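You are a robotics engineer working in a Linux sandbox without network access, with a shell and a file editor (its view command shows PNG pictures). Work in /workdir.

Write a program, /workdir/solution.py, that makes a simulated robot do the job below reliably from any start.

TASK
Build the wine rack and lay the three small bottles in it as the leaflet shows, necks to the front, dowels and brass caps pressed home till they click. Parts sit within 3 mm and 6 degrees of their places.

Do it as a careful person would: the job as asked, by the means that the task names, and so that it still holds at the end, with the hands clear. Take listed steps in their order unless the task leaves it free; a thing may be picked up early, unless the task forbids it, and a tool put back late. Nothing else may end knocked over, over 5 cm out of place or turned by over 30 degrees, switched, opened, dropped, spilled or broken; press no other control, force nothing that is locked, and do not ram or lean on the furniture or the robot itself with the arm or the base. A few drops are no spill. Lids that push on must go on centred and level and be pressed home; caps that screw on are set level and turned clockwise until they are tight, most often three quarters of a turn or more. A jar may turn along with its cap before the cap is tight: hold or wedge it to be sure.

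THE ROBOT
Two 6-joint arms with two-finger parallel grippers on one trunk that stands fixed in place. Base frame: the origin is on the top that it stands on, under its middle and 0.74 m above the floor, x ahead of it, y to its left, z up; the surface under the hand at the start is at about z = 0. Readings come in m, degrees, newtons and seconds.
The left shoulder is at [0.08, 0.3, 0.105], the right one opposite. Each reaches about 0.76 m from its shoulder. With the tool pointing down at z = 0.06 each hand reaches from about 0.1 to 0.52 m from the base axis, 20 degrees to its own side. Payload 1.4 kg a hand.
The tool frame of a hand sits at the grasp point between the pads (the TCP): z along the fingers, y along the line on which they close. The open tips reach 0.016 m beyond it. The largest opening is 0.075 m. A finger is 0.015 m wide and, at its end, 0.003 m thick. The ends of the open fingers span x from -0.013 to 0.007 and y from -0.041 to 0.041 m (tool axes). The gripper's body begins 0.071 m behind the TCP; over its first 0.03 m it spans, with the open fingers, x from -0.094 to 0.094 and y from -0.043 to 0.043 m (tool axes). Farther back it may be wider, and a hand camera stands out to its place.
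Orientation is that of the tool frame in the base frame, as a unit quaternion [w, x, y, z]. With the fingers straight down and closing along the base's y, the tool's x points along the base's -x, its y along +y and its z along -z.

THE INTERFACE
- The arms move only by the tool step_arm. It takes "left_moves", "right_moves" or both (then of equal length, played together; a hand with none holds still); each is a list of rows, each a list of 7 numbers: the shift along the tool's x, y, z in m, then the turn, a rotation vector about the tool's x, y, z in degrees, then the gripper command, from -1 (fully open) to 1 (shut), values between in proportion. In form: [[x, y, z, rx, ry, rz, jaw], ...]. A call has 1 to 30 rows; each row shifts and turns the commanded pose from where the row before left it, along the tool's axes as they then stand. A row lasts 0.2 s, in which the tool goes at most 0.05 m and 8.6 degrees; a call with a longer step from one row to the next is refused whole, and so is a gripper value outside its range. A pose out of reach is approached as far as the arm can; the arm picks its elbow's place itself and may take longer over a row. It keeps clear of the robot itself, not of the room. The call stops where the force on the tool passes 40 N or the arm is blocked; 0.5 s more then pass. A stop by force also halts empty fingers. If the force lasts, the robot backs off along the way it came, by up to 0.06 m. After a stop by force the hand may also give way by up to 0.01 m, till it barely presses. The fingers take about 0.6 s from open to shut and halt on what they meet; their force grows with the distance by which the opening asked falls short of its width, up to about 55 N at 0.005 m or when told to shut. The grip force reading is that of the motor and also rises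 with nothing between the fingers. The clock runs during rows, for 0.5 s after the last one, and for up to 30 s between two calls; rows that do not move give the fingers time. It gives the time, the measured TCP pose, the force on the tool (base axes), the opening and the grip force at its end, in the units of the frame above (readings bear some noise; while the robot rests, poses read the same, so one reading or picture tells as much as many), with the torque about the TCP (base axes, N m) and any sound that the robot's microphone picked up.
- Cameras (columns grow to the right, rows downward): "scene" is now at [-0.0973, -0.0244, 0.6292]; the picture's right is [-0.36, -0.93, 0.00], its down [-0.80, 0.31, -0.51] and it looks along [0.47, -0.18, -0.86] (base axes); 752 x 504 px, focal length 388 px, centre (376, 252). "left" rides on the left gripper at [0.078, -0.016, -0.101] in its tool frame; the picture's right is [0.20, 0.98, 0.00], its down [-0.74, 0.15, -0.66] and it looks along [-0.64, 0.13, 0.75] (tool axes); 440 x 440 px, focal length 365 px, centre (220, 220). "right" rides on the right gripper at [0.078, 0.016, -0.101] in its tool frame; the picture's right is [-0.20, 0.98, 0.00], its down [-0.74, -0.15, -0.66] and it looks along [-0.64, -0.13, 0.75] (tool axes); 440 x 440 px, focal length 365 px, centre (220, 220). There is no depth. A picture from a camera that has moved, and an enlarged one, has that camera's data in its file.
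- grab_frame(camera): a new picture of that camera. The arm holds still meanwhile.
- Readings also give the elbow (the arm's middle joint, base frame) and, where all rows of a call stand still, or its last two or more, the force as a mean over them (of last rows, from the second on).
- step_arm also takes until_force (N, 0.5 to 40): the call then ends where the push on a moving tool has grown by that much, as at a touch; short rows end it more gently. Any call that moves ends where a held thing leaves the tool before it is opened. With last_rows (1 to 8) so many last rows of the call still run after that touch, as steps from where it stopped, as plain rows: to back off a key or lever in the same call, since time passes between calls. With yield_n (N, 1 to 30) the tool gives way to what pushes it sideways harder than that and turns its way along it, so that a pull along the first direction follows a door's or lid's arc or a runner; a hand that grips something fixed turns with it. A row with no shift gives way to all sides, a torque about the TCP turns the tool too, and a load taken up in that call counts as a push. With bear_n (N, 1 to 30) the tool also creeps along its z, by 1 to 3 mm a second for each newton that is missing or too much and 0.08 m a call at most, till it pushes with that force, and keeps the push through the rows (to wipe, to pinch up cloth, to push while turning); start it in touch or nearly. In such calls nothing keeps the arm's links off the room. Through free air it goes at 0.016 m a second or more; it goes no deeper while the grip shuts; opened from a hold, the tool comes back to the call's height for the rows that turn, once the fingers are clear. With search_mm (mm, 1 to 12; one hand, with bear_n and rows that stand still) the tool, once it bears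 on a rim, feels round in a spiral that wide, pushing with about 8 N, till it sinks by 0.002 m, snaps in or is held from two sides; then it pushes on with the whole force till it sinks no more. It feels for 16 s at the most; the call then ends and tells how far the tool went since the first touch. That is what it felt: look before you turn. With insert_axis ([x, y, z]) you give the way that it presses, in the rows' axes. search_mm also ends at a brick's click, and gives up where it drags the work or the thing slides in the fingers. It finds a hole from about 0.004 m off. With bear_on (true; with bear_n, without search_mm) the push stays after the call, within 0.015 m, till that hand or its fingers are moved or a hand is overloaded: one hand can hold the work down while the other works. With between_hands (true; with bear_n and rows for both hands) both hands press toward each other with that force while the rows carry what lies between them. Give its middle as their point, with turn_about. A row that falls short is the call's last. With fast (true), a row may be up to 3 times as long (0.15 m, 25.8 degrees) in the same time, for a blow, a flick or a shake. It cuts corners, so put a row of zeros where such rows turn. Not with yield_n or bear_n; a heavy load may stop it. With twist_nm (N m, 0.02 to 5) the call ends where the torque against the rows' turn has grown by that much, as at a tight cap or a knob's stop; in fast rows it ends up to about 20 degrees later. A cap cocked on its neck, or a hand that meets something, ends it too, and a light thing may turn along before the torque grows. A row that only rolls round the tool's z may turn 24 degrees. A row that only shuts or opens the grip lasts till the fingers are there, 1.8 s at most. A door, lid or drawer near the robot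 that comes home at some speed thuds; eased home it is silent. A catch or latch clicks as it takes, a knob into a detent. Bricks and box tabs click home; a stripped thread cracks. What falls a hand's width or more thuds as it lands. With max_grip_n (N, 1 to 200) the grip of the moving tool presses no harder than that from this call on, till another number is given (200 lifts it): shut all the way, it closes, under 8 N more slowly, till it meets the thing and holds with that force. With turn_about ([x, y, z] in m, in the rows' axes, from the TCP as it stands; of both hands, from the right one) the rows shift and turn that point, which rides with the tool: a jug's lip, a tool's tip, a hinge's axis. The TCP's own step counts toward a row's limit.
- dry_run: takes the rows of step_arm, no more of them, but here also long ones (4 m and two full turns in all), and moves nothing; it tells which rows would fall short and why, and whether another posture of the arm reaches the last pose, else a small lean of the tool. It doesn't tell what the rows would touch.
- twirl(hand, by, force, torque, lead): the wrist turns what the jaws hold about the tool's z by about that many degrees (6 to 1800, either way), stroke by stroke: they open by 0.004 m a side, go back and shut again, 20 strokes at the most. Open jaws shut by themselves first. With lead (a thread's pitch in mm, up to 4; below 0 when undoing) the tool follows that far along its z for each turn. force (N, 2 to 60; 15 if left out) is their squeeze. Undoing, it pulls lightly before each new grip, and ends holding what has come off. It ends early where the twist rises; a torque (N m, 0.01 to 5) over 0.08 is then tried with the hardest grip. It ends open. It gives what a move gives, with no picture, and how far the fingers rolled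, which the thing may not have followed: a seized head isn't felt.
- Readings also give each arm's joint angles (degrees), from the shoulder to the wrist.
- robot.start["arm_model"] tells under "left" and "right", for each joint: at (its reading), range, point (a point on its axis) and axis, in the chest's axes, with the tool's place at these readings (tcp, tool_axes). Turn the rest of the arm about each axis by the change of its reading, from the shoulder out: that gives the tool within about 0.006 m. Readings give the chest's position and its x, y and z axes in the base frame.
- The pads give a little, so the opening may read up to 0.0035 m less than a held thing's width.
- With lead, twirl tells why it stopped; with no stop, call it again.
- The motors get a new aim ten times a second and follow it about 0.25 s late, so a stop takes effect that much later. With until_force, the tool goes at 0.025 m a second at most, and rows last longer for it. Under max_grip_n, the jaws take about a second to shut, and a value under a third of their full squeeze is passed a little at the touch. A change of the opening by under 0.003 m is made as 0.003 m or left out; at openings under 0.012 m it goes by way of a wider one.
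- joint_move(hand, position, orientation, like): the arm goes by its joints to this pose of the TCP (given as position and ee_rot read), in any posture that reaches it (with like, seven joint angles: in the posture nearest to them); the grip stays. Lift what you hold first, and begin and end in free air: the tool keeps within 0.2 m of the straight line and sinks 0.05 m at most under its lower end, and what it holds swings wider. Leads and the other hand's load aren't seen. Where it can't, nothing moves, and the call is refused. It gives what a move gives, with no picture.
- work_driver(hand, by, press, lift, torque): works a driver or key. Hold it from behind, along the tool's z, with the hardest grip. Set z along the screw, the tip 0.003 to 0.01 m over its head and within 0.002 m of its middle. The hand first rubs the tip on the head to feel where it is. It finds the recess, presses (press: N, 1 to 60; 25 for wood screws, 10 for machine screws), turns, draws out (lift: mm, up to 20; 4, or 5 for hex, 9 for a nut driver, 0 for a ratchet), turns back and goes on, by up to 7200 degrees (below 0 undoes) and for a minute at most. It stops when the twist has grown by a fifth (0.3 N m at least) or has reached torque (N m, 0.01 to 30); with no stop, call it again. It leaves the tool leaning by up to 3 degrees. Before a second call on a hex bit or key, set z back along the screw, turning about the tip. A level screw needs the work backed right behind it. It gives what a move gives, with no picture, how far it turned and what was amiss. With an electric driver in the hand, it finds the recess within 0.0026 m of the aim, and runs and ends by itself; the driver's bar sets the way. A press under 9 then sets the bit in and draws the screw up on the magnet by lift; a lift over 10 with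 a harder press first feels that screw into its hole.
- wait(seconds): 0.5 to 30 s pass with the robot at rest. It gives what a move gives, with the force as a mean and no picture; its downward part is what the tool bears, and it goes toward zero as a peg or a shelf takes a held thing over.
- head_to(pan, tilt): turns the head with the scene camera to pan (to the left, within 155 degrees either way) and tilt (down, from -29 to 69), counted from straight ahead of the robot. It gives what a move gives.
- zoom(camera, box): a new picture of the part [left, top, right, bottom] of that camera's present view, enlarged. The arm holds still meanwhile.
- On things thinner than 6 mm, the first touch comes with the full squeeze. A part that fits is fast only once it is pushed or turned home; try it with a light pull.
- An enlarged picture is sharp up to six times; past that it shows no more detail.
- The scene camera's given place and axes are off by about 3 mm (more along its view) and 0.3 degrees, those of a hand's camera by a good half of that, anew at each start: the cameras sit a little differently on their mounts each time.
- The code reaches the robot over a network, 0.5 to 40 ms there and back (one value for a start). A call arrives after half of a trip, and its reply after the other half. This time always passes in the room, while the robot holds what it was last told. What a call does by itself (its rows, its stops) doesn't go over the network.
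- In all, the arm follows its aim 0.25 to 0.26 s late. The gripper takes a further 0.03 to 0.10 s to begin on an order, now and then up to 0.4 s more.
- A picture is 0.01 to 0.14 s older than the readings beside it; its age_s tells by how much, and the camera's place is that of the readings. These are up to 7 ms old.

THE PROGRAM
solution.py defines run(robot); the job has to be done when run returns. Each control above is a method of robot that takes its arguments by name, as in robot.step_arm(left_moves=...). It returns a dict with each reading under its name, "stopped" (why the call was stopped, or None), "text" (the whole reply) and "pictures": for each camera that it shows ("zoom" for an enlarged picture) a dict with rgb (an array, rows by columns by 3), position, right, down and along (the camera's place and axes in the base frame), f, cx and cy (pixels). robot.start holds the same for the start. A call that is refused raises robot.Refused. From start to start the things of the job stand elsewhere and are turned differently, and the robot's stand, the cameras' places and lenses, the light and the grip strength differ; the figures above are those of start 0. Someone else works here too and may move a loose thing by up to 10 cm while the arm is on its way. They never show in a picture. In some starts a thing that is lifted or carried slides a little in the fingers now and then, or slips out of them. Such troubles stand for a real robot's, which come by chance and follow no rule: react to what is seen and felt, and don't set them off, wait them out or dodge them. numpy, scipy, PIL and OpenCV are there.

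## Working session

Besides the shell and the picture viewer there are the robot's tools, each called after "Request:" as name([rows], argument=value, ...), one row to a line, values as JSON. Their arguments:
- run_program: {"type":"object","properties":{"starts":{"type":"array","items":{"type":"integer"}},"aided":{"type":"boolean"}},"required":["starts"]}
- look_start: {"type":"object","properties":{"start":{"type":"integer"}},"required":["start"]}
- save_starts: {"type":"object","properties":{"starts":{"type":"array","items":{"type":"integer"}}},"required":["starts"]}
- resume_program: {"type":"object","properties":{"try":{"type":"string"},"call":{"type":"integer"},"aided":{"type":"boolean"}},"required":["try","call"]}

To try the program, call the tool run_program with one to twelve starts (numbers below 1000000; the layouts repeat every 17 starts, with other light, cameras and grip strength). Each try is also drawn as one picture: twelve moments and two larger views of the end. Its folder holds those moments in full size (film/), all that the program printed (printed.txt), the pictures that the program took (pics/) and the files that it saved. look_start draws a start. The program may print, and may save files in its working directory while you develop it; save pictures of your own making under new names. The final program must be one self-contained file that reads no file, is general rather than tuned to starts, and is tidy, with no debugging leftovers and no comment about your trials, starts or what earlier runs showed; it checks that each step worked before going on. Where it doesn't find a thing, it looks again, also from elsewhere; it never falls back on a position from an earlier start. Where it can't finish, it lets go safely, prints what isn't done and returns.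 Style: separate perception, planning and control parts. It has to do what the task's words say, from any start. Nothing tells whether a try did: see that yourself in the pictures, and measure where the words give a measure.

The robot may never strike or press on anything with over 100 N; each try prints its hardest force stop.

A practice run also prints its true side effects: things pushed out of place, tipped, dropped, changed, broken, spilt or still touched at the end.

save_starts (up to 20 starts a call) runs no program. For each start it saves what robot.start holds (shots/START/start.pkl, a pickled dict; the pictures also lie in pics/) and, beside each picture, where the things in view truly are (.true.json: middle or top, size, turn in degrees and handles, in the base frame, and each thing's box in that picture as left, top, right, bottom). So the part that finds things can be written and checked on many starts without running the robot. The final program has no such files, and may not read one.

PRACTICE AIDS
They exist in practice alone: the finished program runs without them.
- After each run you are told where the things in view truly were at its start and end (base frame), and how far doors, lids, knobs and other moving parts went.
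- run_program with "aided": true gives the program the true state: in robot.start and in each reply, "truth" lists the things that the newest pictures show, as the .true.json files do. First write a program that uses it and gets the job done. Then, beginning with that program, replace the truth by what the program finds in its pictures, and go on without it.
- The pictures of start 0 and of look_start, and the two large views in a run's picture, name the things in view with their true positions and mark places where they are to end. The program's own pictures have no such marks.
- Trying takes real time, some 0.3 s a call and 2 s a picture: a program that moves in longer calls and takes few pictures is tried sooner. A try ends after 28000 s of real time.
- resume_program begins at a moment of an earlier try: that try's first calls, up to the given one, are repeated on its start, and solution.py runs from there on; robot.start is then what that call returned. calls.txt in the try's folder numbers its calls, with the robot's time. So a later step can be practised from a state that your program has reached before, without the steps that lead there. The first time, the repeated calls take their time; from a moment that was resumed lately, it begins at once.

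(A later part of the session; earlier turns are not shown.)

```bash
cd /workdir; cat src/50_search* src/55_bench*
```

```text
# ======================================================================================
# Perception: searching a picture for the kit's parts
# ======================================================================================

def stances(kind):
    """The ways in which a part may rest, as groups of poses over a spot of the ground."""
    shape = SHAPES[kind]
    step = 6 * MM / shape.reach
    if kind in FIXTURES:
        return [[turn(EZ, yaw) @ turn(EY, 30 * DEG * (kind == "leaflet")) for yaw in np.arange(-20 * DEG, 20 * DEG, step)]]
    if not isinstance(shape, Turned):
        return [[turn(EZ, yaw) for yaw in np.arange(0, np.pi, step)]]
    lying = [shift(z=shape.radius * np.cos(rise)) @ turn(EZ, yaw) @ turn(EY, np.pi / 2 - rise)
             for rise in ([0, 16 * DEG] if kind == "post" else [0])
             for yaw in np.arange(0, np.pi if kind == "dowel" else 2 * np.pi, min(step, 30 * DEG))]
    return [[np.eye(4)], lying]


class Search:
    """Scores poses of parts by the colours and the edges of one picture that known things leave unexplained."""
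    BURNT = np.log(14 + 238)

    def __init__(self, view, camera, ground, leniency):
        self.view = view.scaled(min(view.f, 720 * camera[2, 3] / abs(camera[2, 2])))
        self.back, self.ground, self.leniency, self.known = inv(camera), ground, leniency, np.zeros((0, 4))
        self.edges = np.array([cv2.dilate(m, np.ones((3, 3), np.uint8)) for m in self.view.edge_maps(0.8)])
        self.edges[:, [0, -1]] = self.edges[:, :, [0, -1]] = 0.3
        self.open = np.pad(np.ones(self.view.size[::-1] - 2, np.float32), 1, constant_values=0.3)
        self.tone = cv2.blur(self.view.tone, (3, 3))
        uv = self.view.pixels(apply(self.back, self.spots(12 * MM)))
        tones = sample(self.tone, uv[self.view.inside(uv)])
        colours, warmth = np.c_[tones.mean(1), -np.diff(tones)], tones[:, 0] - tones[:, 2]
        self.table = np.median(colours[(warmth <= np.median(warmth)) & (colours[:, 0] > np.median(colours[:, 0]) - 0.6)], 0)

    def spots(self, step):
        xy = np.stack(np.meshgrid(*(np.arange(a, b, step) for a, b in WORK_AREA.T)), -1).reshape(-1, 2)
        return np.c_[xy, self.ground(xy)]

    def block(self, shape, T):
        """Marks what a large thing covers as telling nothing by its colour."""
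        P = apply(self.back @ T, list(product(*zip(shape.low, shape.high))) if shape is not BOTTLE else shape.skin)
        if P[:, 2].min() > 0.02:
            cv2.fillConvexPoly(self.open, cv2.convexHull(np.round(self.view.pixels(P)).astype(np.int32)), 0.3)

    def likeness(self, kind, tone):
        """How well colours suit a kind of part; a channel that is burnt out may have been brighter."""
        light, red, yellow = np.float32(self.table + LOOKS[kind][0])
        r, g, b = np.moveaxis(tone, -1, 0)
        b = np.where(b > self.BURNT, np.maximum(b, light - (red + 2 * yellow) / 3), b)
        g = np.where(g > self.BURNT, np.maximum(g, b + yellow), g)
        r = np.where(r > self.BURNT, np.maximum(r, g + red), r)
        offs = (r + g + b) / 3 - light, r - g - red, g - b - yellow
        return np.exp(-0.5 * sum(np.square(np.square(off / (width * self.leniency))) for off, width in zip(offs, LOOKS[kind][1])))

    def tint(self, kind, T):
        """How well the picture's colours suit a part at T."""
        uv = self.view.pixels(apply(self.back @ T, np.array(LOOKS[kind][2]) * MM))
        return self.likeness(kind, sample(self.tone, uv)).mean()

    def explain(self, shape, T, covers):
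        """Takes the edges of a known thing out."""
        M = self.back @ T
        X, D, _ = visible_edges(self.view, shape, M, [(s, self.back @ S, grow) for s, S, grow in covers], 1.5)
        uv, normal = project_edges(self.view, M, X, D)
        self.known = np.r_[self.known, np.c_[uv, normal]]
        step = max(shape.reach / 75 * self.view.f / M[2, 3], 1.5)
        for centre, (nx, ny), k in zip(uv, normal, direction_bins(normal)):
            ends = np.round(centre + step / 2 * np.array([(ny, -nx), (-ny, nx)])).astype(int).tolist()
            for near in (k - 1, k, (k + 1) % 8):
                cv2.line(self.edges[near], *ends, 0.25, 3)

    def merit(self, view, shape, T, covers):
        """How well a sharp view of the same picture shows a thing at T; edges of known things count for little."""
        M = self.back @ T
        X, D, W = visible_edges(view, shape, M, [(s, self.back @ S, grow) for s, S, grow in covers], 3)
        if not len(X):
            return 0.0
        offset, clear = match_edges(view, *project_edges(view, M, X, D), 3)
        uv, normal = project_edges(self.view, M, X, D)
        near = self.known[((self.known[:, :2] > uv.min(0) - 3) & (self.known[:, :2] < uv.max(0) + 3)).all(1)]
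        apart = uv[:, None] - near[:, :2]
        old = ((norm(apart) < 2.5) & (abs((apart * near[:, 2:]).sum(-1)) < 1.2) & (abs(normal @ near[:, 2:].T) > 0.93)).any(1)
        return np.average(clear * np.exp(-0.5 * (offset / 1.4) ** 2), weights=W * (1 - 0.85 * old)) - 0.15 * np.average(old, weights=W)

    def lookup(self, maps, layers, P, offsets):
        """The maps' values at the points P (camera frame) for each of their offsets."""
        (width, height), P = self.view.size, P.astype(np.float32)
        scale = np.float32(self.view.f) / (P[:, 2] + offsets[:, 2:])
        u, v = (np.clip((P[:, k] + offsets[:, k:k + 1]) * scale + np.float32(self.view.c[k] + 0.5), 0, size - 1).astype(np.int32)
                for k, size in enumerate((width, height)))
        return maps.take((layers * height + v) * width + u)

    def propose(self, kind, group):
        """Yields the likeliest poses of a part, the best first."""
        shape, marks = SHAPES[kind], np.array(LOOKS[kind][2]) * MM
        likeness = np.minimum(self.likeness(kind, self.tone), self.open)
        if shape.reach < 50 * MM:
            likeness *= cv2.dilate(self.edges.max(0), np.ones((15, 15), np.uint8)) > 0.45
        spots, found = self.spots((3.5 if shape.reach > 50 * MM else 2.5) * MM), []
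        cells = np.floor(spots[:, :2] / 0.16) @ (1, 100)
        for cell in np.unique(cells):
            here = spots[cells == cell]
            offsets = ((here - here.mean(0)) @ self.back[:3, :3].T).astype(np.float32)
            for stance in group:
                M = self.back @ shift(*here.mean(0)) @ stance
                tint = self.lookup(likeness, 0, apply(M, marks), offsets).mean(1)
                keep = np.flatnonzero(tint > 0.5)
                if M[2, 3] < 0.05 or not len(keep):
                    continue
                X, D, W = shape.outline(inv(M)[:3, 3], shape.reach / 7)
                bins = direction_bins(project_edges(self.view, M, X, D)[1]).astype(np.int32)
                score = self.lookup(self.edges, bins, apply(M, X), offsets[keep]) @ (W / W.sum()) * tint[keep] ** 0.3
                for _ in range(3):
                    best = score.argmax()
                    found.append((score[best], shift(*here[keep[best]]) @ stance))
                    score[norm(here[keep] - here[keep[best]]) < 15 * MM] = 0
        chosen, ends = [], [shape.middle, (shape.high + shape.middle) / 2 * (EZ if isinstance(shape, Turned) else EX)]
        for score, T in sorted(found, key=lambda entry: -entry[0]):
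            if score > 0.3 and all(norm(apply(T, ends) - others).max() > 12 * MM for others in chosen):
                chosen.append(apply(T, ends))
                yield T


# ======================================================================================
# Perception: what is known of the bench
# ======================================================================================

SEEN, GONE = 0.38, 0.22
SEARCH_ORDER = [(BOARDS, 0.4), (["plinth"], 0.5), (["leaflet"], 0.45), (BOTTLES, 0.45), (RAILS, 0.6),
                (["cap"], 0.55), (["post"], 0.55), (["dowel"], 0.48)]


class Bench:
    """The kit's parts, the arms and the cameras, kept up to date from pictures."""

    def __init__(self):
        self.belief = Belief()
        self.linkages = {hand: Linkage(self.belief, hand) for hand in SIDE}
        self.cameras = {hand: Frame(self.belief, self.linkages[hand], np.eye(4), spread([1.2, 1.2, 2], 0.15)) for hand in SIDE}
        self.cameras["scene"] = Frame(self.belief, None, np.eye(4), spread([3, 3, 5], 0.3))
        self.parts = [Part(self.belief, kind, SHAPES[kind]) for kind in KIT]
        self.plinth, self.steps = self.parts[KIT.index("plinth")], leaflet()
        self.plinth.local = turn(EZ, -135 * DEG)
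        self.refuted, self.stale = [], True

    def known(self, *kinds):
        return [part for part in self.parts if part.state != "lost" and (not kinds or part.kind in kinds)]

    def lost(self, *kinds):
        return [part for part in self.parts if part.state == "lost" and (not kinds or part.kind in kinds)]

    def free_places(self):
        """The empty places of the first step that has any."""
        return next((free for step in self.steps if (free := [place for place in step if not place.part])), [])

    def fill(self, place, part):
        """Notes a part as being in its place, whereby those of the steps before are built in."""
        place.part, part.state = part, "fitted"
        for step in takewhile(lambda step: place not in step, self.steps):
            for earlier in step:
                earlier.part.state = "built in"

    def leave(self, place, T):
        """Notes that a hand has left a part in its place at about T, as far as holes and pegs allow."""
        home, up = self.plinth.pose @ place.local, place.error(inv(self.plinth.pose) @ T)[1]
        if place.kind not in BOTTLES:
            T = pose(T[:3, :3], (*home[:2, 3], T[2, 3]))
        place.part.attach(self.plinth, above(T, -up * (place.part.clicked or up < 0)), spread(1, 1.5))

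    def vacate(self, part):
        part.state, part.clicked = "loose", False
        for place in chain(*self.steps):
            if place.part is part:
                place.part = None

    def lose(self, part):
        self.vacate(part)
        part.attach(None, part.pose, np.zeros((6, 6)))
        part.state = "lost"

    def refute(self, part):
        """Notes that a close look did not find a part where it was thought to be."""
        self.stale = True
        if part.state == "loose" and part.kind not in ["plinth", *FIXTURES]:
            self.refuted.append((part.kind, part.middle))
            self.lose(part)

    def touch(self, part, point, support, height):
        """Takes in that a point of one part rests on another at this height in its frame."""
        (A, JA), (B, JB) = part.linear(self.belief.mean), support.linear(self.belief.mean)
        spot = apply(A, point)
        self.belief.observe(np.r_[EZ, np.cross(spot, EZ)] @ (JA - JB), height - apply(inv(B), spot)[2], 0.5 * MM)

    def ground(self, xy, without=None):
        """The height of what lies under these places."""
        height = np.zeros(len(xy))
        for part in self.known(*TOPS):
            x, y, _ = apply(inv(part.pose), np.c_[xy[:, :2], height]).T / MM
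            for x0, x1, half, top in TOPS[part.kind] if part is not without else ():
                height[(x > x0) & (x < x1) & (abs(y) < half) & (height < top * MM)] = top * MM
        return height

    def set_down(self, part, T, eye=None, shifts=3.0, yaw=3.0):
        """Lets a part come to rest near T: it sinks or rises on the ray from the eye, or else straight."""
        way = EZ if eye is None else (eye - T[:3, 3]) / (eye[2] - T[2, 3])
        for _ in range(2):
            skin = apply(T, part.shape.skin)
            ground = np.zeros(len(skin)) if part.kind in TOPS else self.ground(skin)
            T = shift(*way * np.percentile(ground - skin[:, 2], 99)) @ T
        upright = T[2, 2] > 0.995
        sure = np.ptp(ground) == 0 and upright or part.kind == "cap" and upright
        lying = isinstance(part.shape, Turned) and T[2, 2] < 0.85
        flat = lying and np.ptp(ground) == 0 and abs(T[2, 2]) < 0.05
        tilt, rise = (0.05, 0.15) if sure else (1.5, 0.7) if flat or part.kind in BOTTLES else (8, 3) if lying else (2.5, 2.5)
        part.attach(None, T, spread([shifts, shifts, rise], [tilt, tilt, 2.5 * yaw if lying else yaw]), shift(*apply(T, part.shape.middle)))

    def covers(self, camera, without=()):
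        """What may hide things from a camera, as shapes, poses and margins."""
        pieces = [(part.shape, part.pose, 0.0) for part in self.known() if part not in without]
        for hand, linkage in self.linkages.items():
            if hand == camera:
                pieces += [(PALM, linkage.pose, 3 * MM)]
                pieces += [(finger.shape, finger.pose, 1.2 * MM) for finger in linkage.fingers if finger not in without]
            else:
                pieces += [(shape, T, 8 * MM) for shape, T in linkage.body(linkage.angles)]
        return pieces

    def match(self, view, camera, parts, slide=(), without=()):
        return align(self.belief, view, self.cameras[camera], parts, self.covers(camera, [*parts, *without]), slide)

    def accept(self, match):
        self.belief.mean, self.belief.cov = match.mean, match.cov

    def around(self, view, camera, part):
        return view.crop(view.pixels(apply(inv(self.cameras[camera].pose) @ part.pose, part.shape.skin)), 45)

    def shown(self, view, camera, part):
        """The share of a part's outline that the picture would show."""
        back = inv(self.cameras[camera].pose)
        covers = [(shape, back @ T, grow) for shape, T, grow in self.covers(camera, [part])]
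        M = back @ part.pose
        P = apply(M, part.shape.outline(inv(M)[:3, 3], part.shape.reach / 8)[0])
        return np.mean(view.inside(view.pixels(P)) & (P[:, 2] > 0.02) & uncovered(P, covers))

    def look(self, view, camera, slide=None):
        """Takes in a picture; tells for each part that it shows well enough how well its edges were met.

        The parts in slide (by default all that are not held) may lie far off, all by the same amount.
        """
        slide = [part for part in self.parts if part.state != "held"] if slide is None else slide
        back, parts = inv(self.cameras[camera].pose), []
        for part in self.known():
            P = apply(back @ part.pose, part.shape.skin)
            if (view.inside(view.pixels(P)) & (P[:, 2] > 0.02)).sum() > 3:
                parts.append(part)
                part.doubt(spread([0.12, 0.12, 0.03], 0.03))
        if camera in SIDE:
            parts += self.linkages[camera].fingers
            self.belief.loosen(self.linkages[camera].rest, spread(0.12, 0.04))
        support, astray = {}, []
        for last in (False, False, True):
            if parts:
                match = self.match(view, camera, parts, slide, astray)
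                support.update({part: match.support[part] for part in parts if match.seen[part] > 10})
                self.stale |= any(match.support[part] < GONE and match.seen[part] > 25 and part.state == "loose" for part in parts)
                poor = [part for part in parts if support.get(part, 1) < SEEN and part.kind != "finger"]
                if not poor or last:
                    self.accept(match)
                    break
                astray += poor
                parts = [part for part in parts if part not in astray]
        return support

    def refit(self, view, camera, part):
        """Takes it that a part has moved or slid, by as little as will do, if the picture shows so; gives its support."""
        def skin(match):
            return apply(inv(self.cameras[camera].linear(match.mean)[0]) @ part.linear(match.mean)[0], part.shape.skin)

        if part.parent is None:
            axes, doubts = shift(*part.middle), [spread([s, s, 0.05], [0.02, 0.02, s]) for s in (2, 8)]
        elif part.parent is self.plinth:
            axes, doubts = shift(*part.middle), [spread(1.5, 3)]
        else:
            axes, doubts = part.parent.pose, [spread([s, 0.1, s], [0.2, 2 * s, 0.2]) for s in (1.3, 5, 12)]
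        mean, cov, near = self.belief.mean.copy(), self.belief.cov.copy(), norm(apply(inv(axes) @ part.pose, part.shape.skin)) < 50 * MM
        stayed = self.match(view, camera, [part], [part])
        for doubt in doubts:
            part.doubt(doubt, axes)
            moved = self.match(view, camera, [part], [part])
            if moved.support[part] > max(0.6, stayed.support[part] - 0.05):
                break
        way = norm(np.cross(skin(moved) - skin(stayed), unit(skin(stayed))))[near].max(initial=0)
        if moved.support[part] > max(0.5, stayed.support[part] + (0.12 if way < 1.3 * MM else -0.05)):
            self.accept(moved)
            return moved.support[part]
        self.belief.mean, self.belief.cov = mean, cov
        return stayed.support[part]

    def overlaps(self, part):
        skin = apply(part.pose, 0.7 * part.shape.skin + 0.3 * part.shape.middle)
        others = [other for other in self.known() if other is not part and (other.kind in BOARDS) == (part.kind in BOARDS)]
        return any(np.mean(other.shape.distance(apply(inv(other.pose), skin)) < -1.5 * MM) > 0.08 for other in others)

    def put(self, view, camera, part, T, board=None):
        """Supposes a lost part at T, free or in a board's seat; tells whether it could be seen there."""
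        if board:
            part.attach(board, T, spread([1, 1, 3], 2) if board is self.plinth else spread([1, 1, 0.4], 1))
        else:
            self.set_down(part, T, self.cameras[camera].pose[:3, 3])
        return self.shown(view, camera, part) > 0.25 and not self.overlaps(part)

    def test(self, search, view, camera, part, T, board=None):
        """How well a lost part fits the picture near T, and the match."""
        for _ in range(2):
            if not self.put(view, camera, part, T, board):
                return 0.0, None
            close = self.around(view, camera, part)
            match = self.match(close, camera, [part])
            T = part.linear(match.mean)[0]
            if board or match.support[part] < 0.35:
                break
        if part.shape.reach > 50 * MM or board:
            return match.support[part], match
        seen = self.cameras[camera].pose @ inv(self.cameras[camera].linear(match.mean)[0]) @ T
        return search.merit(close, part.shape, seen, self.covers(camera, [part])), match

    def trials(self, search, view, camera, kind):
        """Poses that are worth testing for a lost part, each with the board whose seat it is."""
        part, (board_kind, seats) = self.lost(kind)[0], SLOTS.get(kind, ("", []))
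        seats = [(board.pose @ T, board) for board in self.known(board_kind) for T in seats]
        seats += [(above(plinth.pose @ place.local, height), plinth) for plinth in self.known("plinth")
                  for place in self.free_places() if place.kind == kind for height in (0, 8 * MM)]
        found = [seat for seat in seats if search.tint(kind, seat[0]) > 0.5]
        for group in stances(kind):
            free = ((T, None) for T in islice(search.propose(kind, group), 30) if self.put(view, camera, part, T))
            found += islice(free, len(self.lost(kind)) + 3)
        return found

    def search(self, view, camera, leniency=1.0):
        """Looks for the lost parts all over a picture, the large ones first."""
        def merit(kind, T, board):
            part = self.lost(kind)[0]
            fit, match = self.test(search, view, camera, part, T, board)
            return fit - 0.15 * sum(other == kind and norm(spot - part.middle) < 12 * MM for other, spot in self.refuted), match

        search, explained = Search(view, self.cameras[camera].pose, self.ground, leniency), []
        for kinds, least in SEARCH_ORDER:
            if not self.lost(*kinds):
                continue
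            search.back = inv(self.cameras[camera].pose)
            for part in self.known():
                if part not in explained:
                    explained.append(part)
                    search.explain(part.shape, part.pose, self.covers(camera, [part]))
                    if part.kind in ["leaflet", *BOTTLES]:
                        search.block(part.shape, part.pose)
            trials = [(kind, *trial) for kind in kinds if self.lost(kind) for trial in self.trials(search, view, camera, kind)]
            merits = [merit(kind, T, board)[0] + 0.1 * bool(board) + 0.05 * T[2, 2] for kind, T, board in trials]
            for index in np.argsort(merits)[::-1]:
                kind = trials[index][0]
                if merits[index] > 0.7 * least and self.lost(kind):
                    fit, match = merit(*trials[index])
                    if fit > least:
                        self.accept(match)
                        self.lost(kind)[0].state = "loose"

    def review(self, view, camera):
        """Drops the parts that a picture does not show where they were, and searches it for all that are lost."""
        for _ in range(2):
            support, facing = self.look(view, camera), self.plinth.pose[:, 0]
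            adrift = self.plinth.state == "lost" or support.get(self.plinth, 1) < SEEN
            for part in self.known():
                least = {"loose": SEEN, "fitted": GONE}.get(part.state, 0)
                if support.get(part, 1) < least and not (adrift and part.parent is self.plinth):
                    self.lose(part)
            for leniency in (1.0, 1.6):
                if self.lost():
                    self.search(view, camera, leniency)
            if facing @ self.plinth.pose[:, 0] < 0:
                self.plinth.reframe(self.plinth.pose @ turn(EZ, np.pi))
            if not adrift or all(part.parent is not self.plinth for part in self.parts):
                break
        self.stale = False
```

```bash
cd /workdir; cat src/60_plan*
```

```text
# ======================================================================================
# Planning: free room, grasps, routes by way of resting places, and ways through the air
# ======================================================================================

def sheet(low, high, step=12):
    """Points all over the faces of a box given in mm."""
    X = np.array(list(product(*(np.linspace(a, b, int((b - a) / step) + 2) for a, b in zip(low, high)))))
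    return X[((X == low) | (X == high)).any(1)] * MM


FINGER_SKIN = np.concatenate([FINGERS[1].skin, FINGERS[-1].skin])
FINGER_SIDES = np.repeat([EY, -EY], len(FINGER_SKIN) // 2, 0)
FINGER_TIPS = FINGER_SKIN[:, 2] > -30 * MM
BALL = unit(sheet((-1, -1, -1), (1, 1, 1), 1.5))
HAND_SKIN = {hand: np.concatenate([sheet((-97, -42, -85), (7, 42, -54)), sheet((-72, -28, -150), (-16, 28, -85), 20),
                                   np.array([83, -16 * s, -108]) * MM + 15 * MM * BALL,
                                   line_samples((0, -0.016 * s, -0.105), (0.07, -0.016 * s, -0.105), 10 * MM)[0],
                                   np.array([-44, 0, -166]) * MM + 42 * MM * BALL]) for hand, s in SIDE.items()}


class Relief:
    """The heights of all things over a millimetre grid, widened by several margins."""
    CORNER, SIZE, MARGINS = np.array([-0.35, -0.95]), (1200, 1600), (1, 3, 6, 12)

    def __init__(self, bench, without=()):
        pieces = []
        for part in bench.known():
            if part not in without and part.state != "held":
                pieces += self.pieces(part.shape, part.pose)
        for s in SIDE.values():
            pieces += self.pieces(Shape(cylinders=[(0.04, 0, 0.14)]), shift(0.06, 0.3 * s))
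        pieces += self.pieces(Shape(cylinders=[(0.05, 0, 0.9)]), np.eye(4))
        heights = np.pad(np.zeros(np.array(self.SIZE) - 200, np.int16), 100, constant_values=900)
        for X in sorted(pieces, key=lambda X: X[:, 2].max()):
            outline = cv2.convexHull(self.cells(X)[:, ::-1].astype(np.int32))
            cv2.fillConvexPoly(heights, outline, int(round(X[:, 2].max() / MM)))
        self.maps = [cv2.dilate(heights, cv2.getStructuringElement(cv2.MORPH_ELLIPSE, (2 * r + 1,) * 2)) for r in self.MARGINS]
        self.lowest = cv2.erode(heights, np.ones((13, 13), np.uint8))

    @staticmethod
    def pieces(shape, T):
        for low, high in shape.boxes:
            cuts = np.linspace(low[2], high[2], int((high[2] - low[2]) / (20 * MM) * (T[2, 2] < 0.99)) + 2)
            for a, b in zip(cuts, cuts[1:]):
                yield apply(T, list(product((low[0], high[0]), (low[1], high[1]), (a, b))))
        for radius, *ends in shape.cylinders:
            yield apply(T, np.concatenate([circle_samples((0, 0, z), radius, 4 * MM)[0] for z in ends]))

    def cells(self, X):
        return np.clip((X[..., :2] - self.CORNER) / MM + 0.5, 0, np.array(self.SIZE) - 1).astype(int)

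    def over(self, X, margin):
        """How far the lowest of these points is above things that are widened by the margin (mm)."""
        return (X[:, 2] - self.maps[self.MARGINS.index(margin)][tuple(self.cells(X).T)] * MM).min()

    def flat(self, X):
        """The height of the level top that carries all these points with room to spare, or None."""
        cells = tuple(self.cells(X).T)
        return self.lowest[cells].min() * MM if self.maps[-1][cells].max() <= self.lowest[cells].min() + 1 else None


class Grasp:
    """A tool pose in a part's frame, the width it holds, and how poor it is for carrying and for fitting."""

    def __init__(self, tool, width, cost, risk=0.0):
        self.tool, self.width, self.cost, self.risk = tool, width * MM, cost, risk


def finger_reach(lean, way):
    """How far the fingers' ends reach from the TCP in a direction of the frame that they lean in."""
    return (apply(tool_turn(0, lean * DEG), FINGER_SKIN[FINGER_TIPS]) @ way).max()


def side_grasp(height, radius, lean, cost, risk):
    """Takes a round part from its side, with the fingers ending short of what it lies on."""
    way = np.sign(lean) * EX
    depth = min(radius - 0.8, 9) * MM - finger_reach(lean, way)
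    return Grasp(shift(*(depth * way + height * MM * EZ)) @ tool_turn(0, lean * DEG), 2 * radius, cost, risk)


@cache
def grasps(kind):
    if kind in RAILS:
        places = {"top back rail": [(-34, 0), (34, 0)], "top neck rail": [(-24, 0), (24, 0)]}.get(kind, [(0, 0)])
        return [Grasp(shift(x * MM, 0, 2.5 * MM + finger_reach(lean, -EZ)) @ tool_turn(0, lean * DEG), 24, cost + ((lean - 15) / 25) ** 2)
                for x, cost in places + [(-72, 1.5), (72, 2)] for lean in (-15, 0, 10, 20, 30, 40)]
    if kind in BOTTLES:
        return [side_grasp(72, 26, side * 90 + lean, ((lean - 12) / 25) ** 2, 0) for side in (1, -1) for lean in (-15, 0, 12, 24, 36, 48)]
    radius, holds = {"dowel": (5.9, [(38, 5.9), (24, 5.9), (10, 5.9)]), "post": (12, [(40, 12), (68, 6), (25, 12)]), "cap": (10.3, [(8, 10.3)])}[kind]
    found = []
    for lean in (-30, -15, 0, 15, 25, 35, 45):
        height = {"dowel": 37 * MM, "post": 45 * MM, "cap": 2.5 * MM + finger_reach(lean, -EZ)}[kind]
        found.append(Grasp(shift(z=height) @ tool_turn(0, lean * DEG), 2 * radius, 0.3 * (lean / 30) ** 2, ((lean - 15) / 20) ** 2))
    for rank, (height, radius) in enumerate(holds):
        found += [side_grasp(height, radius, lean, 0.5 + 0.3 * rank, 12) for lean in (-105, -90, -70, -52, -46, -40, 58, 64, 75, 90, 110)]
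    if kind == "dowel":
        for side, (lean, aside) in product((1, -1), ((0, 0), (0, 3.5), (0, -7), (-15, -3), (25, 0))):
            across = turn(EY, np.pi / 2) @ shift(-24 * MM, side * aside * MM) @ tool_turn(side * np.pi / 2, lean * DEG)
            back = (finger_reach(lean, -EZ) - 5.1 * MM) / np.cos(lean * DEG)
            found.append(Grasp(across @ shift(z=-back), 48, 0.8 + abs(aside) / 6 + abs(lean) / 40, np.inf))
    return found


def variants(kind, T):
    """The poses that look the same as T."""
    if not isinstance(SHAPES[kind], Turned):
        return [T, T @ turn(EZ, np.pi)]
    poses = []
    for S in [T] + [T @ shift(z=SHAPES[kind].length) @ turn(EX, np.pi)] * (kind == "dowel"):
        if abs(S[2, 2]) < 0.85:
            poses += [S @ turn(EZ, bearing(S[2]) + a + b) for a in (0, np.pi) for b in np.array([0, -12, 12]) * DEG]
        elif S[2, 2] > 0:
            poses += [S @ turn(EZ, a - bearing(S[:, 0])) for a in np.arange(0, 360, 15) * DEG]
    return poses


def cramped_spot(point):
    """Whether a point is too near the robot for fine work."""
    return point[0] < 0.14 or np.hypot(point[0] - 0.06, abs(point[1]) - 0.3) < 0.16


def drag_course(start, target):
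    """The plinth's poses on its way to a target: it is shifted first and then turned."""
    moved = shift(*target[:3, 3] - start[:3, 3]) @ start
    return [blend(start, moved, k) for k in (0, 0.5)] + [blend(moved, target, k) for k in np.linspace(0, 1, 9)]


class Hold:
    """One way to have a part at a pose in a hand: the tool's pose there, and the room left beside each finger."""

    def __init__(self, hand, grasp, pose, slack, cost):
        self.hand, self.grasp, self.pose, self.slack, self.cost = hand, grasp, pose, slack, cost
        self.tool, self.opening = pose @ grasp.tool, min(grasp.width + 2 * slack, FULL_GAP)


class Planner:
    """Plans for one part on the bench as it is known now."""
    HOVER = 45 * MM

    def __init__(self, bench, part=None, without=()):
        self.bench, self.part, self.without, self.relief = bench, part, without, Relief(bench, [part, *without])

    def angles(self, hand, T, room=3 * DEG):
        angles = self.bench.linkages[hand].solve(T, 0)
        return angles if joint_room(angles) > room else None

    def own_room(self, hand, angles):
        """How far the hand keeps from its own upper arm and from the other arm, as the robot itself reckons it."""
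        T, (_, shoulder, elbow, *_), _ = forward(hand, angles)
        X = apply(T, HAND_SKIN[hand][::2])
        share = np.clip((X - shoulder) @ (elbow - shoulder) / norm(elbow - shoulder) ** 2, 0, 1)
        room = min(norm(X - shoulder - share[:, None] * (elbow - shoulder)).min() - 0.052, (154 * DEG - angles[2]) * 0.25)
        return min([room] + [shape.distance(apply(S, X)).min() - 0.045 for shape, S in self.others[hand] if norm(apply(S, T[:3, 3])) < 0.5])

    @cached_property
    def others(self):
        return {hand: [(shape, inv(T)) for shape, T in self.bench.linkages[other].body(PARKED[other])[2:]] for hand, other in zip(SIDE, reversed(SIDE))}

    def hold(self, hand, grasp, poses):
        """The best hold with this grasp among the poses, or None."""
        ranked, best = [], None
        for P in poses:
            T = P @ grasp.tool
            low = self.angles(hand, T) if T[2, 2] < -0.35 and abs(T[2, 1]) < 0.3 else None
            high = None if low is None else self.angles(hand, shift(z=self.HOVER) @ T, 1.5 * DEG)
            if high is not None and high[2] > 24 * DEG:
                cramp = max(14 * DEG - min(joint_room(low), joint_room(high) + 3 * DEG), 0) / (9 * DEG)
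                stretch = max(50 * DEG - high[2], 0) / (20 * DEG)
                span = (norm(T[:2, 3] - (0.06, 0.3 * SIDE[hand])) - 0.29) / 0.22
                ranked.append((cramp ** 2 + stretch ** 2 + span ** 2 + 0.3 * (hand == "left") + 0.2 * low[5] ** 2 + 0.6 * (low[4] - np.pi / 2) ** 2 + 20 * T[2, 1] ** 2, P, low))
        for cost, P, angles in sorted(ranked, key=lambda entry: entry[0]):
            if best and best.cost <= cost:
                break
            T = P @ grasp.tool
            body = apply(T, HAND_SKIN[hand])
            if self.relief.over(body, 6) < 3 * MM:
                continue
            cost += float(self.relief.over(body, 12) < 8 * MM) + 1.5 * (body[:, 0].min() < 0.085)
            for slack, margin, extra in ((9, 6, 0), (7, 3, 0.4), (4.5, 3, 1), (4, 1, 2.5), (2.5, 1, 5)):
                fingers = apply(T, FINGER_SKIN + FINGER_SIDES * (grasp.width / 2 + slack * MM))
                if self.relief.over(fingers[FINGER_TIPS], margin) > -1.5 * MM and self.relief.over(fingers[~FINGER_TIPS], 3) > 2 * MM:
                    if (not best or cost + extra < best.cost) and self.own_room(hand, angles) > 5 * MM:
                        best = Hold(hand, grasp, P, slack * MM, cost + extra)
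                    break
        return best

    def holds(self, T, keys=None):
        """The best hold of the part at T for each hand and grasp that has one."""
        poses = variants(self.part.kind, T)
        found = {key: self.hold(*key, poses) for key in (product(SIDE, grasps(self.part.kind)) if keys is None else keys)}
        return {key: hold for key, hold in found.items() if hold}

    def resting_places(self, near, upright, count, keep_out=()):
        """Poses in which the part can rest on a free level top, spread out round a point."""
        shape, found = self.part.shape, []
        if upright and self.part.kind in BOTTLES:
            return []
        if not isinstance(shape, Turned):
            turns = [turn(EZ, yaw) for yaw in np.arange(0, 180, 30) * DEG]
        else:
            lying = shift(-shape.length / 2, 0, shape.radius) @ turn(EY, np.pi / 2)
            turns = [np.eye(4)] if upright else [turn(EZ, yaw) @ lying for yaw in np.arange(0, 180 if self.part.kind == "dowel" else 360, 45) * DEG]
        spots = np.array(list(filterfalse(cramped_spot, product(np.arange(0.15, 0.47, 0.015), np.arange(-0.52, 0.34, 0.015)))))
        spots = spots[np.argsort(norm(spots - near[:2]))]
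        for centre, radius in keep_out:
            spots = spots[norm(spots - centre[:2]) > radius + shape.reach * (not upright)]
        while len(spots) and count:
            heights = [self.relief.flat(apply(shift(*spots[0]) @ S, shape.skin[::3])) for S in turns]
            poses = [shift(*spots[0], z) @ S for S, z in zip(turns, heights) if z is not None and z < 17 * MM]
            spots = spots[norm(spots - spots[0]) > (0.055 if poses else 0)]
            found, count = found + poses, count - bool(poses)
        return found

    def route(self, goals, fitting, avoid=()):
        """The first move of the best way to one of the goal poses: the holds at its start and end, and whether it is the last."""
        def moves(starts, ends, risky):
            return [(starts[key].cost + hold.cost + key[1].cost + (key[1].risk if risky else 0), starts[key], hold)
                    for key, hold in ends.items() if key in starts]

        def least(entries):
            return min(entries, key=lambda entry: entry[0], default=(np.inf, None, None, False))

        first = self.holds(self.part.pose)
        for key, hold in first.items():
            hold.cost += sum(2 * (tried == key) + 0.8 * (tried[0] == key[0]) for tried in avoid)
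        lasts = [self.holds(T) for T in goals]
        best = least([(*move, True) for ends in lasts for move in moves(first, ends, fitting)])
        between, step = (self.part.middle + goals[0][:3, 3]) / 2, 4.5
        stages = []
        for upright in (True, False) if isinstance(self.part.shape, Turned) else (False,):
            if best[0] < (step + 1.5) * (1 if upright or not stages else 2):
                continue
            fresh = [self.holds(T) for T in self.resting_places(between, upright, 12 if upright else 6)]
            for holds in fresh:
                rest = least([move for ends in lasts for move in moves(holds, ends, fitting)])[0]
                rest = min([rest] + [least(moves(holds, onward, False))[0] + step + left for onward, left in stages])
                best = least([best] + [(cost + step + rest, start, end, False) for cost, start, end in moves(first, holds, False)])
                stages += [(holds, rest)] * upright
        return best

    def nudge(self):
        """A push on the end of a lying part that swings it to where it can be taken.

        Gives the hold of the shut fingers before the push, the shifts of their way, and the pose in which it should leave the part.
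        """
        shape, crowded, found = self.part.shape, Planner(self.bench, None, self.without), []
        ends = apply(self.part.pose, np.outer((0, shape.length), EZ))
        for (tail, head), angle in product((ends, ends[::-1]), np.array([0, 35, -35]) * DEG):
            axis = unit((head - tail) * (1, 1, 0))
            way = 22 * MM * rot(EZ, angle) @ axis
            T = shift(*way) @ about(tail, -np.arcsin(22 * MM * np.sin(angle) / shape.length)) @ self.part.pose
            if self.relief.over(apply(T, np.outer(np.linspace(0, shape.length, 9), EZ)), 3) < 2 * MM or not self.holds(T):
                continue
            for hand, lean, run_up in product(SIDE, (-30, -15, 0, 15, 30), (11 * MM, 18 * MM)):
                tips = Grasp(shift(z=(2.5 + abs(lean) / 10) * MM) @ tool_turn(0, lean * DEG) @ shift(z=-15.7 * MM), 0, 0)
                spot, shifts = tail - run_up * axis - shape.radius * EZ, [(run_up - 5 * MM) * axis, way]
                start = crowded.hold(hand, tips, [level(*spot, yaw) for yaw in np.arange(0, 360, 15) * DEG])
                if start and (end := self.hold(hand, tips, [shift(*sum(shifts)) @ start.pose])):
                    found.append((start.cost + end.cost + 100 * run_up, start, shifts, T))
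        return min(found, key=lambda entry: entry[0])[1:] if found else None

    def outlook(self, hand, point):
        """The angles at which a hand's camera looks at a point from close by, or None."""
        azimuth = bearing(point[:2] - (0.06, 0.3 * SIDE[hand]))
        for swing, lean in product((0, 40, -40), (15, 35, -15)):
            angles = self.angles(hand, self.clear_of_all(hand, shift(*point) @ tool_turn(azimuth + swing * DEG, lean * DEG)), 8 * DEG)
            if angles is not None and angles[2] > 24 * DEG and self.own_room(hand, angles) > 5 * MM:
                return angles
        return None

    def handle(self, course):
        """The hold on a fitted part by which the plinth can be dragged farthest along a course."""
        def cost(hold):
            reached = [self.angles(hold.hand, T @ inv(course[0]) @ hold.tool, 8 * DEG) is not None for T in course]
            return hold.cost + 8 * abs(hold.tool[2, 0]) + 30 * abs(hold.grasp.tool[0, 3]) + 3 * np.sum(~np.cumprod(reached, dtype=bool))

        kind = self.part.kind
        holds = [self.hold(hand, grasp, [T]) for hand, grasp, T in product(SIDE, grasps(kind), variants(kind, self.part.pose)) if grasp.risk < 2]
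        return min(filter(None, holds), key=cost, default=None)

    def purchase(self):
        """The best hold for pressing on the part where it is."""
        return min(self.holds(self.part.pose).values(), key=lambda hold: hold.cost + hold.grasp.cost + hold.grasp.risk, default=None)

    def free(self, hand, path, gap, load, margin, height):
        """Whether the hand and its load keep that high above all things along a path of angles."""
        skin = np.concatenate([FINGER_SKIN[::2] + FINGER_SIDES[::2] * gap / 2, HAND_SKIN[hand], load])
        for a, b in zip(path, path[1:]):
            for angles in np.linspace(a, b, int(np.abs(b - a).max() / (2.5 * DEG)) + 2)[1:]:
                T = self.bench.linkages[hand].at(angles)
                if self.relief.over(apply(T, skin), margin) < height or self.own_room(hand, angles) < 0:
                    return False
        return True

    def clear_of_all(self, hand, T):
        """T, raised as far as the empty hand needs."""
        skin = np.concatenate([FINGER_SKIN + FINGER_SIDES * FULL_GAP / 2, HAND_SKIN[hand]])
        return above(T, max(30 * MM - self.relief.over(apply(T, skin), 12), 0))

    def climb(self, hand, angles, gap, load):
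        """Angles of poses ever higher above this one; the tool leans outward where it has to."""
        T, steps, lean = self.bench.linkages[hand].at(angles), [angles], 0
        across = np.cross(T[:3, 3] - (0.06, 0.3 * SIDE[hand], T[2, 3]), EZ)
        while len(steps) < 9 and lean < 50 * DEG:
            higher = self.angles(hand, pose(rot(unit(across), lean) @ T[:3, :3], T[:3, 3] + 0.025 * len(steps) * EZ))
            if higher is None or higher[2] < 25 * DEG:
                lean += 6 * DEG
            elif lean and not self.free(hand, [steps[-1], higher], gap, load, 3, 2 * MM):
                break
            else:
                steps.append(higher)
        return steps

    def way(self, hand, start, goal, gap, load=np.zeros((0, 3))):
        """Legs of angles from start to goal: up, across and down; None if there is no free way."""
        ups, downs = (self.climb(hand, angles, gap, load) for angles in (start, goal))
        for margin, height in ((12, 14 * MM), (6, 6 * MM), (3, 1 * MM)):
            for i, j in sorted(product(range(len(ups)), range(len(downs))), key=lambda pair: sum(pair) + 0.1 * np.ptp(pair)):
                for via in ([], [0.5 * (ups[i] + downs[j]) + np.array([0, -10, -8, 8, 0, 0]) * DEG]):
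                    across = [ups[i], *via, downs[j]]
                    if min(map(joint_room, across[1:-1]), default=1) > 0 and self.free(hand, [ups[i], *across], gap, load, margin, height):
                        return [leg for leg in (ups[1:i + 1], across[1:], downs[:j][::-1]) if leg]
        return None
```

```bash
cd /workdir; cat src/70_arm* src/75_eyes*
```

```text
# ======================================================================================
# Control: one arm, with its joints' friction and play made up for
# ======================================================================================

class Missed(Exception):
    """A step did not go as it should have."""


def eased(count):
    """Shares of a way for count rows, gentle at both ends."""
    speed = np.minimum(np.minimum(np.arange(count) + 0.6, np.arange(count)[::-1] + 0.4), 2.6)
    return np.cumsum(speed) / speed.sum()


def jaw_for(gap):
    return float(np.clip(1 - 2 * gap / FULL_GAP, -1, 1))


class Arm:
    """Moves one arm through link angles; the command leads each joint by what its friction and play take."""
    STIFFNESS = np.array([80, 80, 80, 10, 10, 10])
    PLAY = np.array([0.2, 0.04, 0.04, 0.06, 0.1, 0.1]) * DEG
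    SLACK = np.array([0.08, 0.08, 0.08, 0.12, 0.12, 0.15]) * DEG

    def __init__(self, robot, hand, linkage):
        self.robot, self.hand, self.linkage = robot, hand, linkage
        self.jaw, self.squeeze, self.clicked = -1.0, 200, False
        self.load, self.width, self.weight = None, 0.0, 0.0
        self.bias, self.way, self.stiction = np.zeros(6), np.zeros(6), np.array([0.47, 0.55, 0.55, 0.5, 0.62, 0.7]) * DEG
        self.read(robot.start)
        self.command, self.anchored = self.motors.copy(), False

    @property
    def angles(self):
        return self.linkage.angles

    @property
    def tool(self):
        return self.linkage.pose

    def read(self, reply, before=None):
        w, *xyz = reply[self.hand + "_ee_rot"]
        self.gap, self.motors = reply[self.hand + "_finger_gap"], np.delete(reply[self.hand + "_joint angles"], 2) * DEG
        self.clicked |= any(line.startswith("heard") and ("snap" in line or "click" in line) for line in reply["text"].splitlines())
        self.sense(pose(Rotation.from_quat([*xyz, w]).as_matrix(), reply[self.hand + "_position"]), before)

    def sense(self, reading, before=None):
        """Takes the joints from a reading of the tool's pose; within their play the links stay where they were before."""
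        angles = inverse(self.hand, reading)
        self.reading, self.motors = reading, self.motors if angles is None else angles
        before = next(a for a in (before, self.angles, self.motors) if a is not None)
        self.linkage.update(np.clip(before, self.motors - self.PLAY, self.motors + self.PLAY), self.gap)

    def effects(self, points, angles):
        """How points that ride with the tool (three rows each) and then its turn follow the joints."""
        T, joints, axes = forward(self.hand, angles)
        return np.concatenate([np.cross(axes, p - joints).T for p in apply(T, points)] + [axes.T])

    def give(self, point, wrench, angles):
        """By how much the commands must lead the joints for a force through a point of the tool and a torque (room axes)."""
        return self.effects([point], angles).T @ wrench / self.STIFFNESS

    def lags(self, angles):
        """How far the commands lead the motors to carry the load, and how much farther to move them."""
        droop = self.give(np.zeros(3), self.weight * np.eye(6)[2], angles)
        return self.bias + droop, self.stiction + 0.12 * np.abs(weight_torques(self.hand, angles) / self.STIFFNESS - droop)

    def anchor(self):
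        """Sets the robot's own commanded pose, which the rows build on, to the one kept here."""
        T = forward(self.hand, self.command)[0]
        *xyz, w = Rotation.from_matrix(T[:3, :3]).as_quat()
        try:
            self.read(self.robot.joint_move(hand=self.hand, position=T[:3, 3].tolist(), orientation=[w, *xyz],
                                            like=np.insert(self.command / DEG, 2, 0).tolist()))
            self.anchored = True
        except self.robot.Refused:
            self.anchored = False

    def send(self, commands, jaws=None, before=None, **options):
        """Plays joint commands as rows."""
        if not self.anchored:
            self.anchor()
        rows, last = [], self.command
        for command, jaw in zip(commands, np.broadcast_to(self.jaw if jaws is None else jaws, len(commands))):
            command = np.clip(command, JOINT_LOW - DEG, JOINT_HIGH + DEG)
            for count in range(1, 200):
                poses = [forward(self.hand, last + (command - last) * k / count)[0] for k in range(count + 1)]
                steps = np.array([untwist(inv(A) @ B) for A, B in zip(poses, poses[1:])])
                if norm(steps[:, :3]).max() < 0.049 and norm(steps[:, 3:]).max() < 8.5 * DEG:
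                    break
            rows += [([*step[:3], *step[3:] / DEG, float(jaw)], last + (command - last) * (k + 1) / count)
                     for k, step in enumerate(steps)]
            last = command
        for first in range(0, len(rows), 30):
            batch = rows[first:first + 30]
            reply = self.robot.step_arm(**{self.hand + "_moves": [row for row, _ in batch]}, max_grip_n=self.squeeze, **options)
            self.command, self.jaw = batch[-1][1], batch[-1][0][6]
            self.read(reply, before)
            if reply["stopped"] or "out of reach" in reply["text"]:
                self.command, self.anchored = self.motors + self.lags(self.angles)[0], False
                self.way = np.zeros(6)
                raise Missed(reply["stopped"] or "the arm fell short")

    def lead(self, path):
        """The commands that take the links along a path of angles; a joint that goes a little farther keeps its lead."""
        commands, command, links = [], self.command.copy(), self.angles.copy()
        span, (droop, friction) = np.abs(np.array(path) - links).max(0), self.lags(links)
        taut = (span < 4 * DEG) & (self.way * (command - self.motors - droop) > friction - 0.5 * DEG)
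        for target in path:
            error, (droop, friction) = target - links, self.lags(target)
            onward = error * self.way > 0
            moving = (np.abs(error) > self.SLACK) | onward
            self.way = np.where(moving, np.sign(error), self.way)
            fresh = target + droop + self.way * (friction + self.PLAY - 0.08 * DEG * (span < 0.8 * DEG))
            command = np.where(onward & taut, command + error, np.where(moving, fresh, command))
            links = np.where(moving, target, links)
            commands.append(command)
        return commands

    def follow(self, path, rest=1, jaw=None, free=True):
        """Follows a path of link angles; in free air the joints that moved show their lag."""
        start, motors, commands = self.angles, self.motors, self.lead(path)
        self.send(commands + commands[-1:] * rest, jaw, path[-5] if len(path) > 5 else start)
        if free:
            droop, friction = self.lags(self.angles)
            if np.abs(self.command - self.motors - droop - self.way * friction).max() > 1.2 * DEG:
                self.send(commands[-1:], jaw, self.angles)
            surplus = self.command - self.motors - droop - self.way * friction
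            moved = (np.abs(self.motors - motors) > 0.5 * DEG) & (np.abs(path[-1] - path[len(path) // 2 - 1]) > 0.3 * DEG)
            self.bias += 0.2 * moved * np.clip(surplus, -0.6 * DEG, 0.6 * DEG)
            self.stiction += 0.08 * moved * self.way * np.clip(surplus, -0.4 * DEG, 0.4 * DEG)

    def sweep(self, legs, pace=1.0, **options):
        """Goes along legs, each a list of link angles, straight in the joints and slowing between the legs."""
        path = [self.angles]
        for leg in legs:
            corners = np.array([path[-1], *leg])
            fine = np.concatenate([np.linspace(a, b, 4, endpoint=False) for a, b in zip(corners, corners[1:])] + [corners[-1:]])
            way = [forward(self.hand, angles)[0] for angles in fine]
            steps = np.array([untwist(inv(A) @ B) for A, B in zip(way, way[1:])])
            rows = np.r_[0, np.cumsum(np.maximum(norm(steps[:, :3]) / 0.04, norm(steps[:, 3:]) / (7 * DEG)) / pace + 1e-6)]
            shares = eased(int(rows[-1] + min(rows[-1] + 1, 3)))
            path += list(np.transpose([np.interp(shares * rows[-1], rows, joint) for joint in fine.T]))
        self.follow(path[1:], **options)

    def reach(self, T):
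        angles = self.linkage.solve(T)
        if joint_room(angles) < -1.5 * DEG:
            raise Missed("a pose is out of reach")
        return angles

    def straight(self, T, speed):
        """The link angles, row by row, of a straight way to the tool pose T."""
        start = self.tool
        step = untwist(inv(start) @ T)
        rows = max(norm(step[:3]), 0.15 * norm(step[3:]), 0.35 * np.abs(self.reach(T) - self.angles)[:3].max()) / (0.2 * speed)
        return [self.reach(blend(start, T, k)) for k in eased(int(rows + min(rows + 1, 2)))]

    def glide(self, T, speed=0.06, **options):
        self.follow(self.straight(T, speed), **options)

    def arrive(self, T, within, free=True):
        """Glides to T, and makes up for what is then missing, with less and less claim."""
        for attempt in range(6):
            error = untwist(inv(self.tool) @ T)
            if max(norm(error[:3]), 0.05 * norm(error[3:])) < within + 0.3 * MM * attempt:
                break
            self.glide(T, free=free and not attempt)

    def aim(self, T, points, within, landing=True, tries=5):
        """Trims the joints, the wrist's above all, till the points are right above their places at T.

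        For a landing they are to be where the shoulder alone would lower them to these; gives its turn for that.
        """
        for attempt in range(tries + 1):
            error, G = self.reach(T) - self.angles, self.effects(points, self.angles)
            heights = np.zeros(len(G), bool)
            heights[2:-3:3] = True
            down = G[:, 1] / G[heights, 1].mean() if landing else heights
            across = G - np.outer(down, G[heights].mean(0))
            across *= np.r_[np.tile([1, 1, 0.5], len(points)), [0.02] * 3][:, None]
            left = (across @ error).reshape(-1, 3)
            off = norm(left[:-1]).max()
            if off < within and norm(left[-1]) < 0.02 * 2 * DEG or attempt == tries:
                return (G[heights] @ error).mean() / G[heights, 1].mean(), off
            effort = np.array([0.2, 10, 0.35, 0.02, 0.02, 0.005]) * np.where(error * self.way < 0, 1.5, 1)
            change = np.linalg.lstsq(np.r_[across, np.diag(effort)], np.r_[left.ravel(), np.zeros(6)], rcond=None)[0]
            change[np.abs(change) < self.SLACK] = 0
            if change.any():
                self.follow([self.angles + change])

    def land(self, drop, depth):
        """Lowers the tool by this turn of the shoulder, then goes straight on by that depth."""
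        touch = self.angles + drop * np.eye(6)[1]
        deep = self.reach(shift(z=-depth) @ self.linkage.at(touch))
        extra = np.eye(6)[1] * 0.3 * DEG
        self.follow([*np.linspace(self.angles, touch + extra, 4)[1:], *np.linspace(touch + extra, deep + extra, 4)], free=False)

    def push(self, T, point, force, rows=4):
        """Heads for T and presses down through a point of the tool, as the joints' springs need it."""
        give, (droop, friction) = self.give(point, -force * np.eye(6)[2], self.angles), self.lags(self.angles)
        goal = self.reach(T) + droop + give + friction * np.eye(6)[1]
        self.way = np.zeros(6)
        self.send([*np.linspace(self.command, goal, rows + 1)[1:], goal])

    def haul(self, T, point, wrench, speed):
        """Goes straight to T against a drag that takes this force through a point of the tool and this torque."""
        path = self.straight(T, speed)
        commands = [command + self.give(point, wrench, angles) for command, angles in zip(self.lead(path), path)]
        self.way = np.zeros(6)
        self.send([*np.linspace(self.command, commands[0], 4)[1:], *commands[1:], commands[-1]])

    def relax(self):
        """Stops pushing on anything."""
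        still, self.way = self.motors + self.lags(self.angles)[0], np.zeros(6)
        self.send([(self.command + still) / 2, still])

    def open(self, gap):
        self.send([self.command] * 3, jaw_for(gap))

    def close(self, force):
        self.squeeze = force
        self.send([self.command] * 3, 1.0)


# ======================================================================================
# Perception: taking the pictures
# ======================================================================================

class Eyes:
    """Takes pictures with the three cameras and feeds them to the bench."""
    HEAD = {"pan": -12, "tilt": 55}

    def __init__(self, robot, bench, arms):
        self.robot, self.bench, self.arms, self.lenses = robot, bench, arms, {}
        for hand, arm in arms.items():
            view = View.of(robot.start["pictures"][hand])
            bench.cameras[hand].local, self.lenses[hand] = inv(arm.reading) @ view.T, view
            bench.accept(bench.match(view, hand, arm.linkage.fingers, arm.linkage.fingers))
        robot.head_to(**self.HEAD)

    def picture(self, camera, box=None):
        if box is None:
            view = self.lenses[camera] = View.of(self.robot.grab_frame(camera=camera)["pictures"][camera])
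        else:
            view = View.of(self.robot.zoom(camera=camera, box=[int(edge) for edge in box])["pictures"]["zoom"])
        if camera in self.arms:
            self.arms[camera].sense(view.T @ inv(self.bench.cameras[camera].local))
        else:
            self.bench.cameras[camera].local = view.T
        return view

    def box(self, camera, points, margin):
        """The part of a camera's view that takes in these points with a margin round them, or None for all of it."""
        lens, P = self.lenses[camera], apply(inv(self.bench.cameras[camera].pose), points)
        uv = lens.pixels(P)
        share = max(((np.ptp(uv, axis=0) + 2 * margin * lens.f / P[:, 2].mean()) / lens.size).max(), 1 / 6)
        size = np.round(lens.size * share)
        low = np.clip(np.round((uv.min(0) + uv.max(0) - size) / 2), 0, lens.size - size)
        return (*low, *(low + size)) if share < 0.8 else None

    def shot(self, camera, points=None):
        """A picture, a close one if points are given."""
        return self.picture(camera, None if points is None else self.box(camera, np.reshape(points, (-1, 3)), 25 * MM))

    def mosaic(self):
        """One sharp picture of the whole work area from the scene camera."""
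        view = self.picture("scene")
        uv = view.pixels(apply(inv(view.T), list(product(*WORK_AREA.T, (0, 0.09)))))
        whole, size = view.crop(uv, 4).scaled(1000), np.array([94, 63]) * min(round(view.f / 131), 8)
        low, high = np.clip([uv.min(0) + 8, uv.max(0) - 8], 0, view.size).astype(int)
        starts = [np.linspace(a, max(b - step, a), -((a - b) // step)).astype(int) for a, b, step in zip(low, high, size)]
        for corner in product(*starts):
            whole.paste(self.picture("scene", (*corner, *(corner + size))))
        return whole
```

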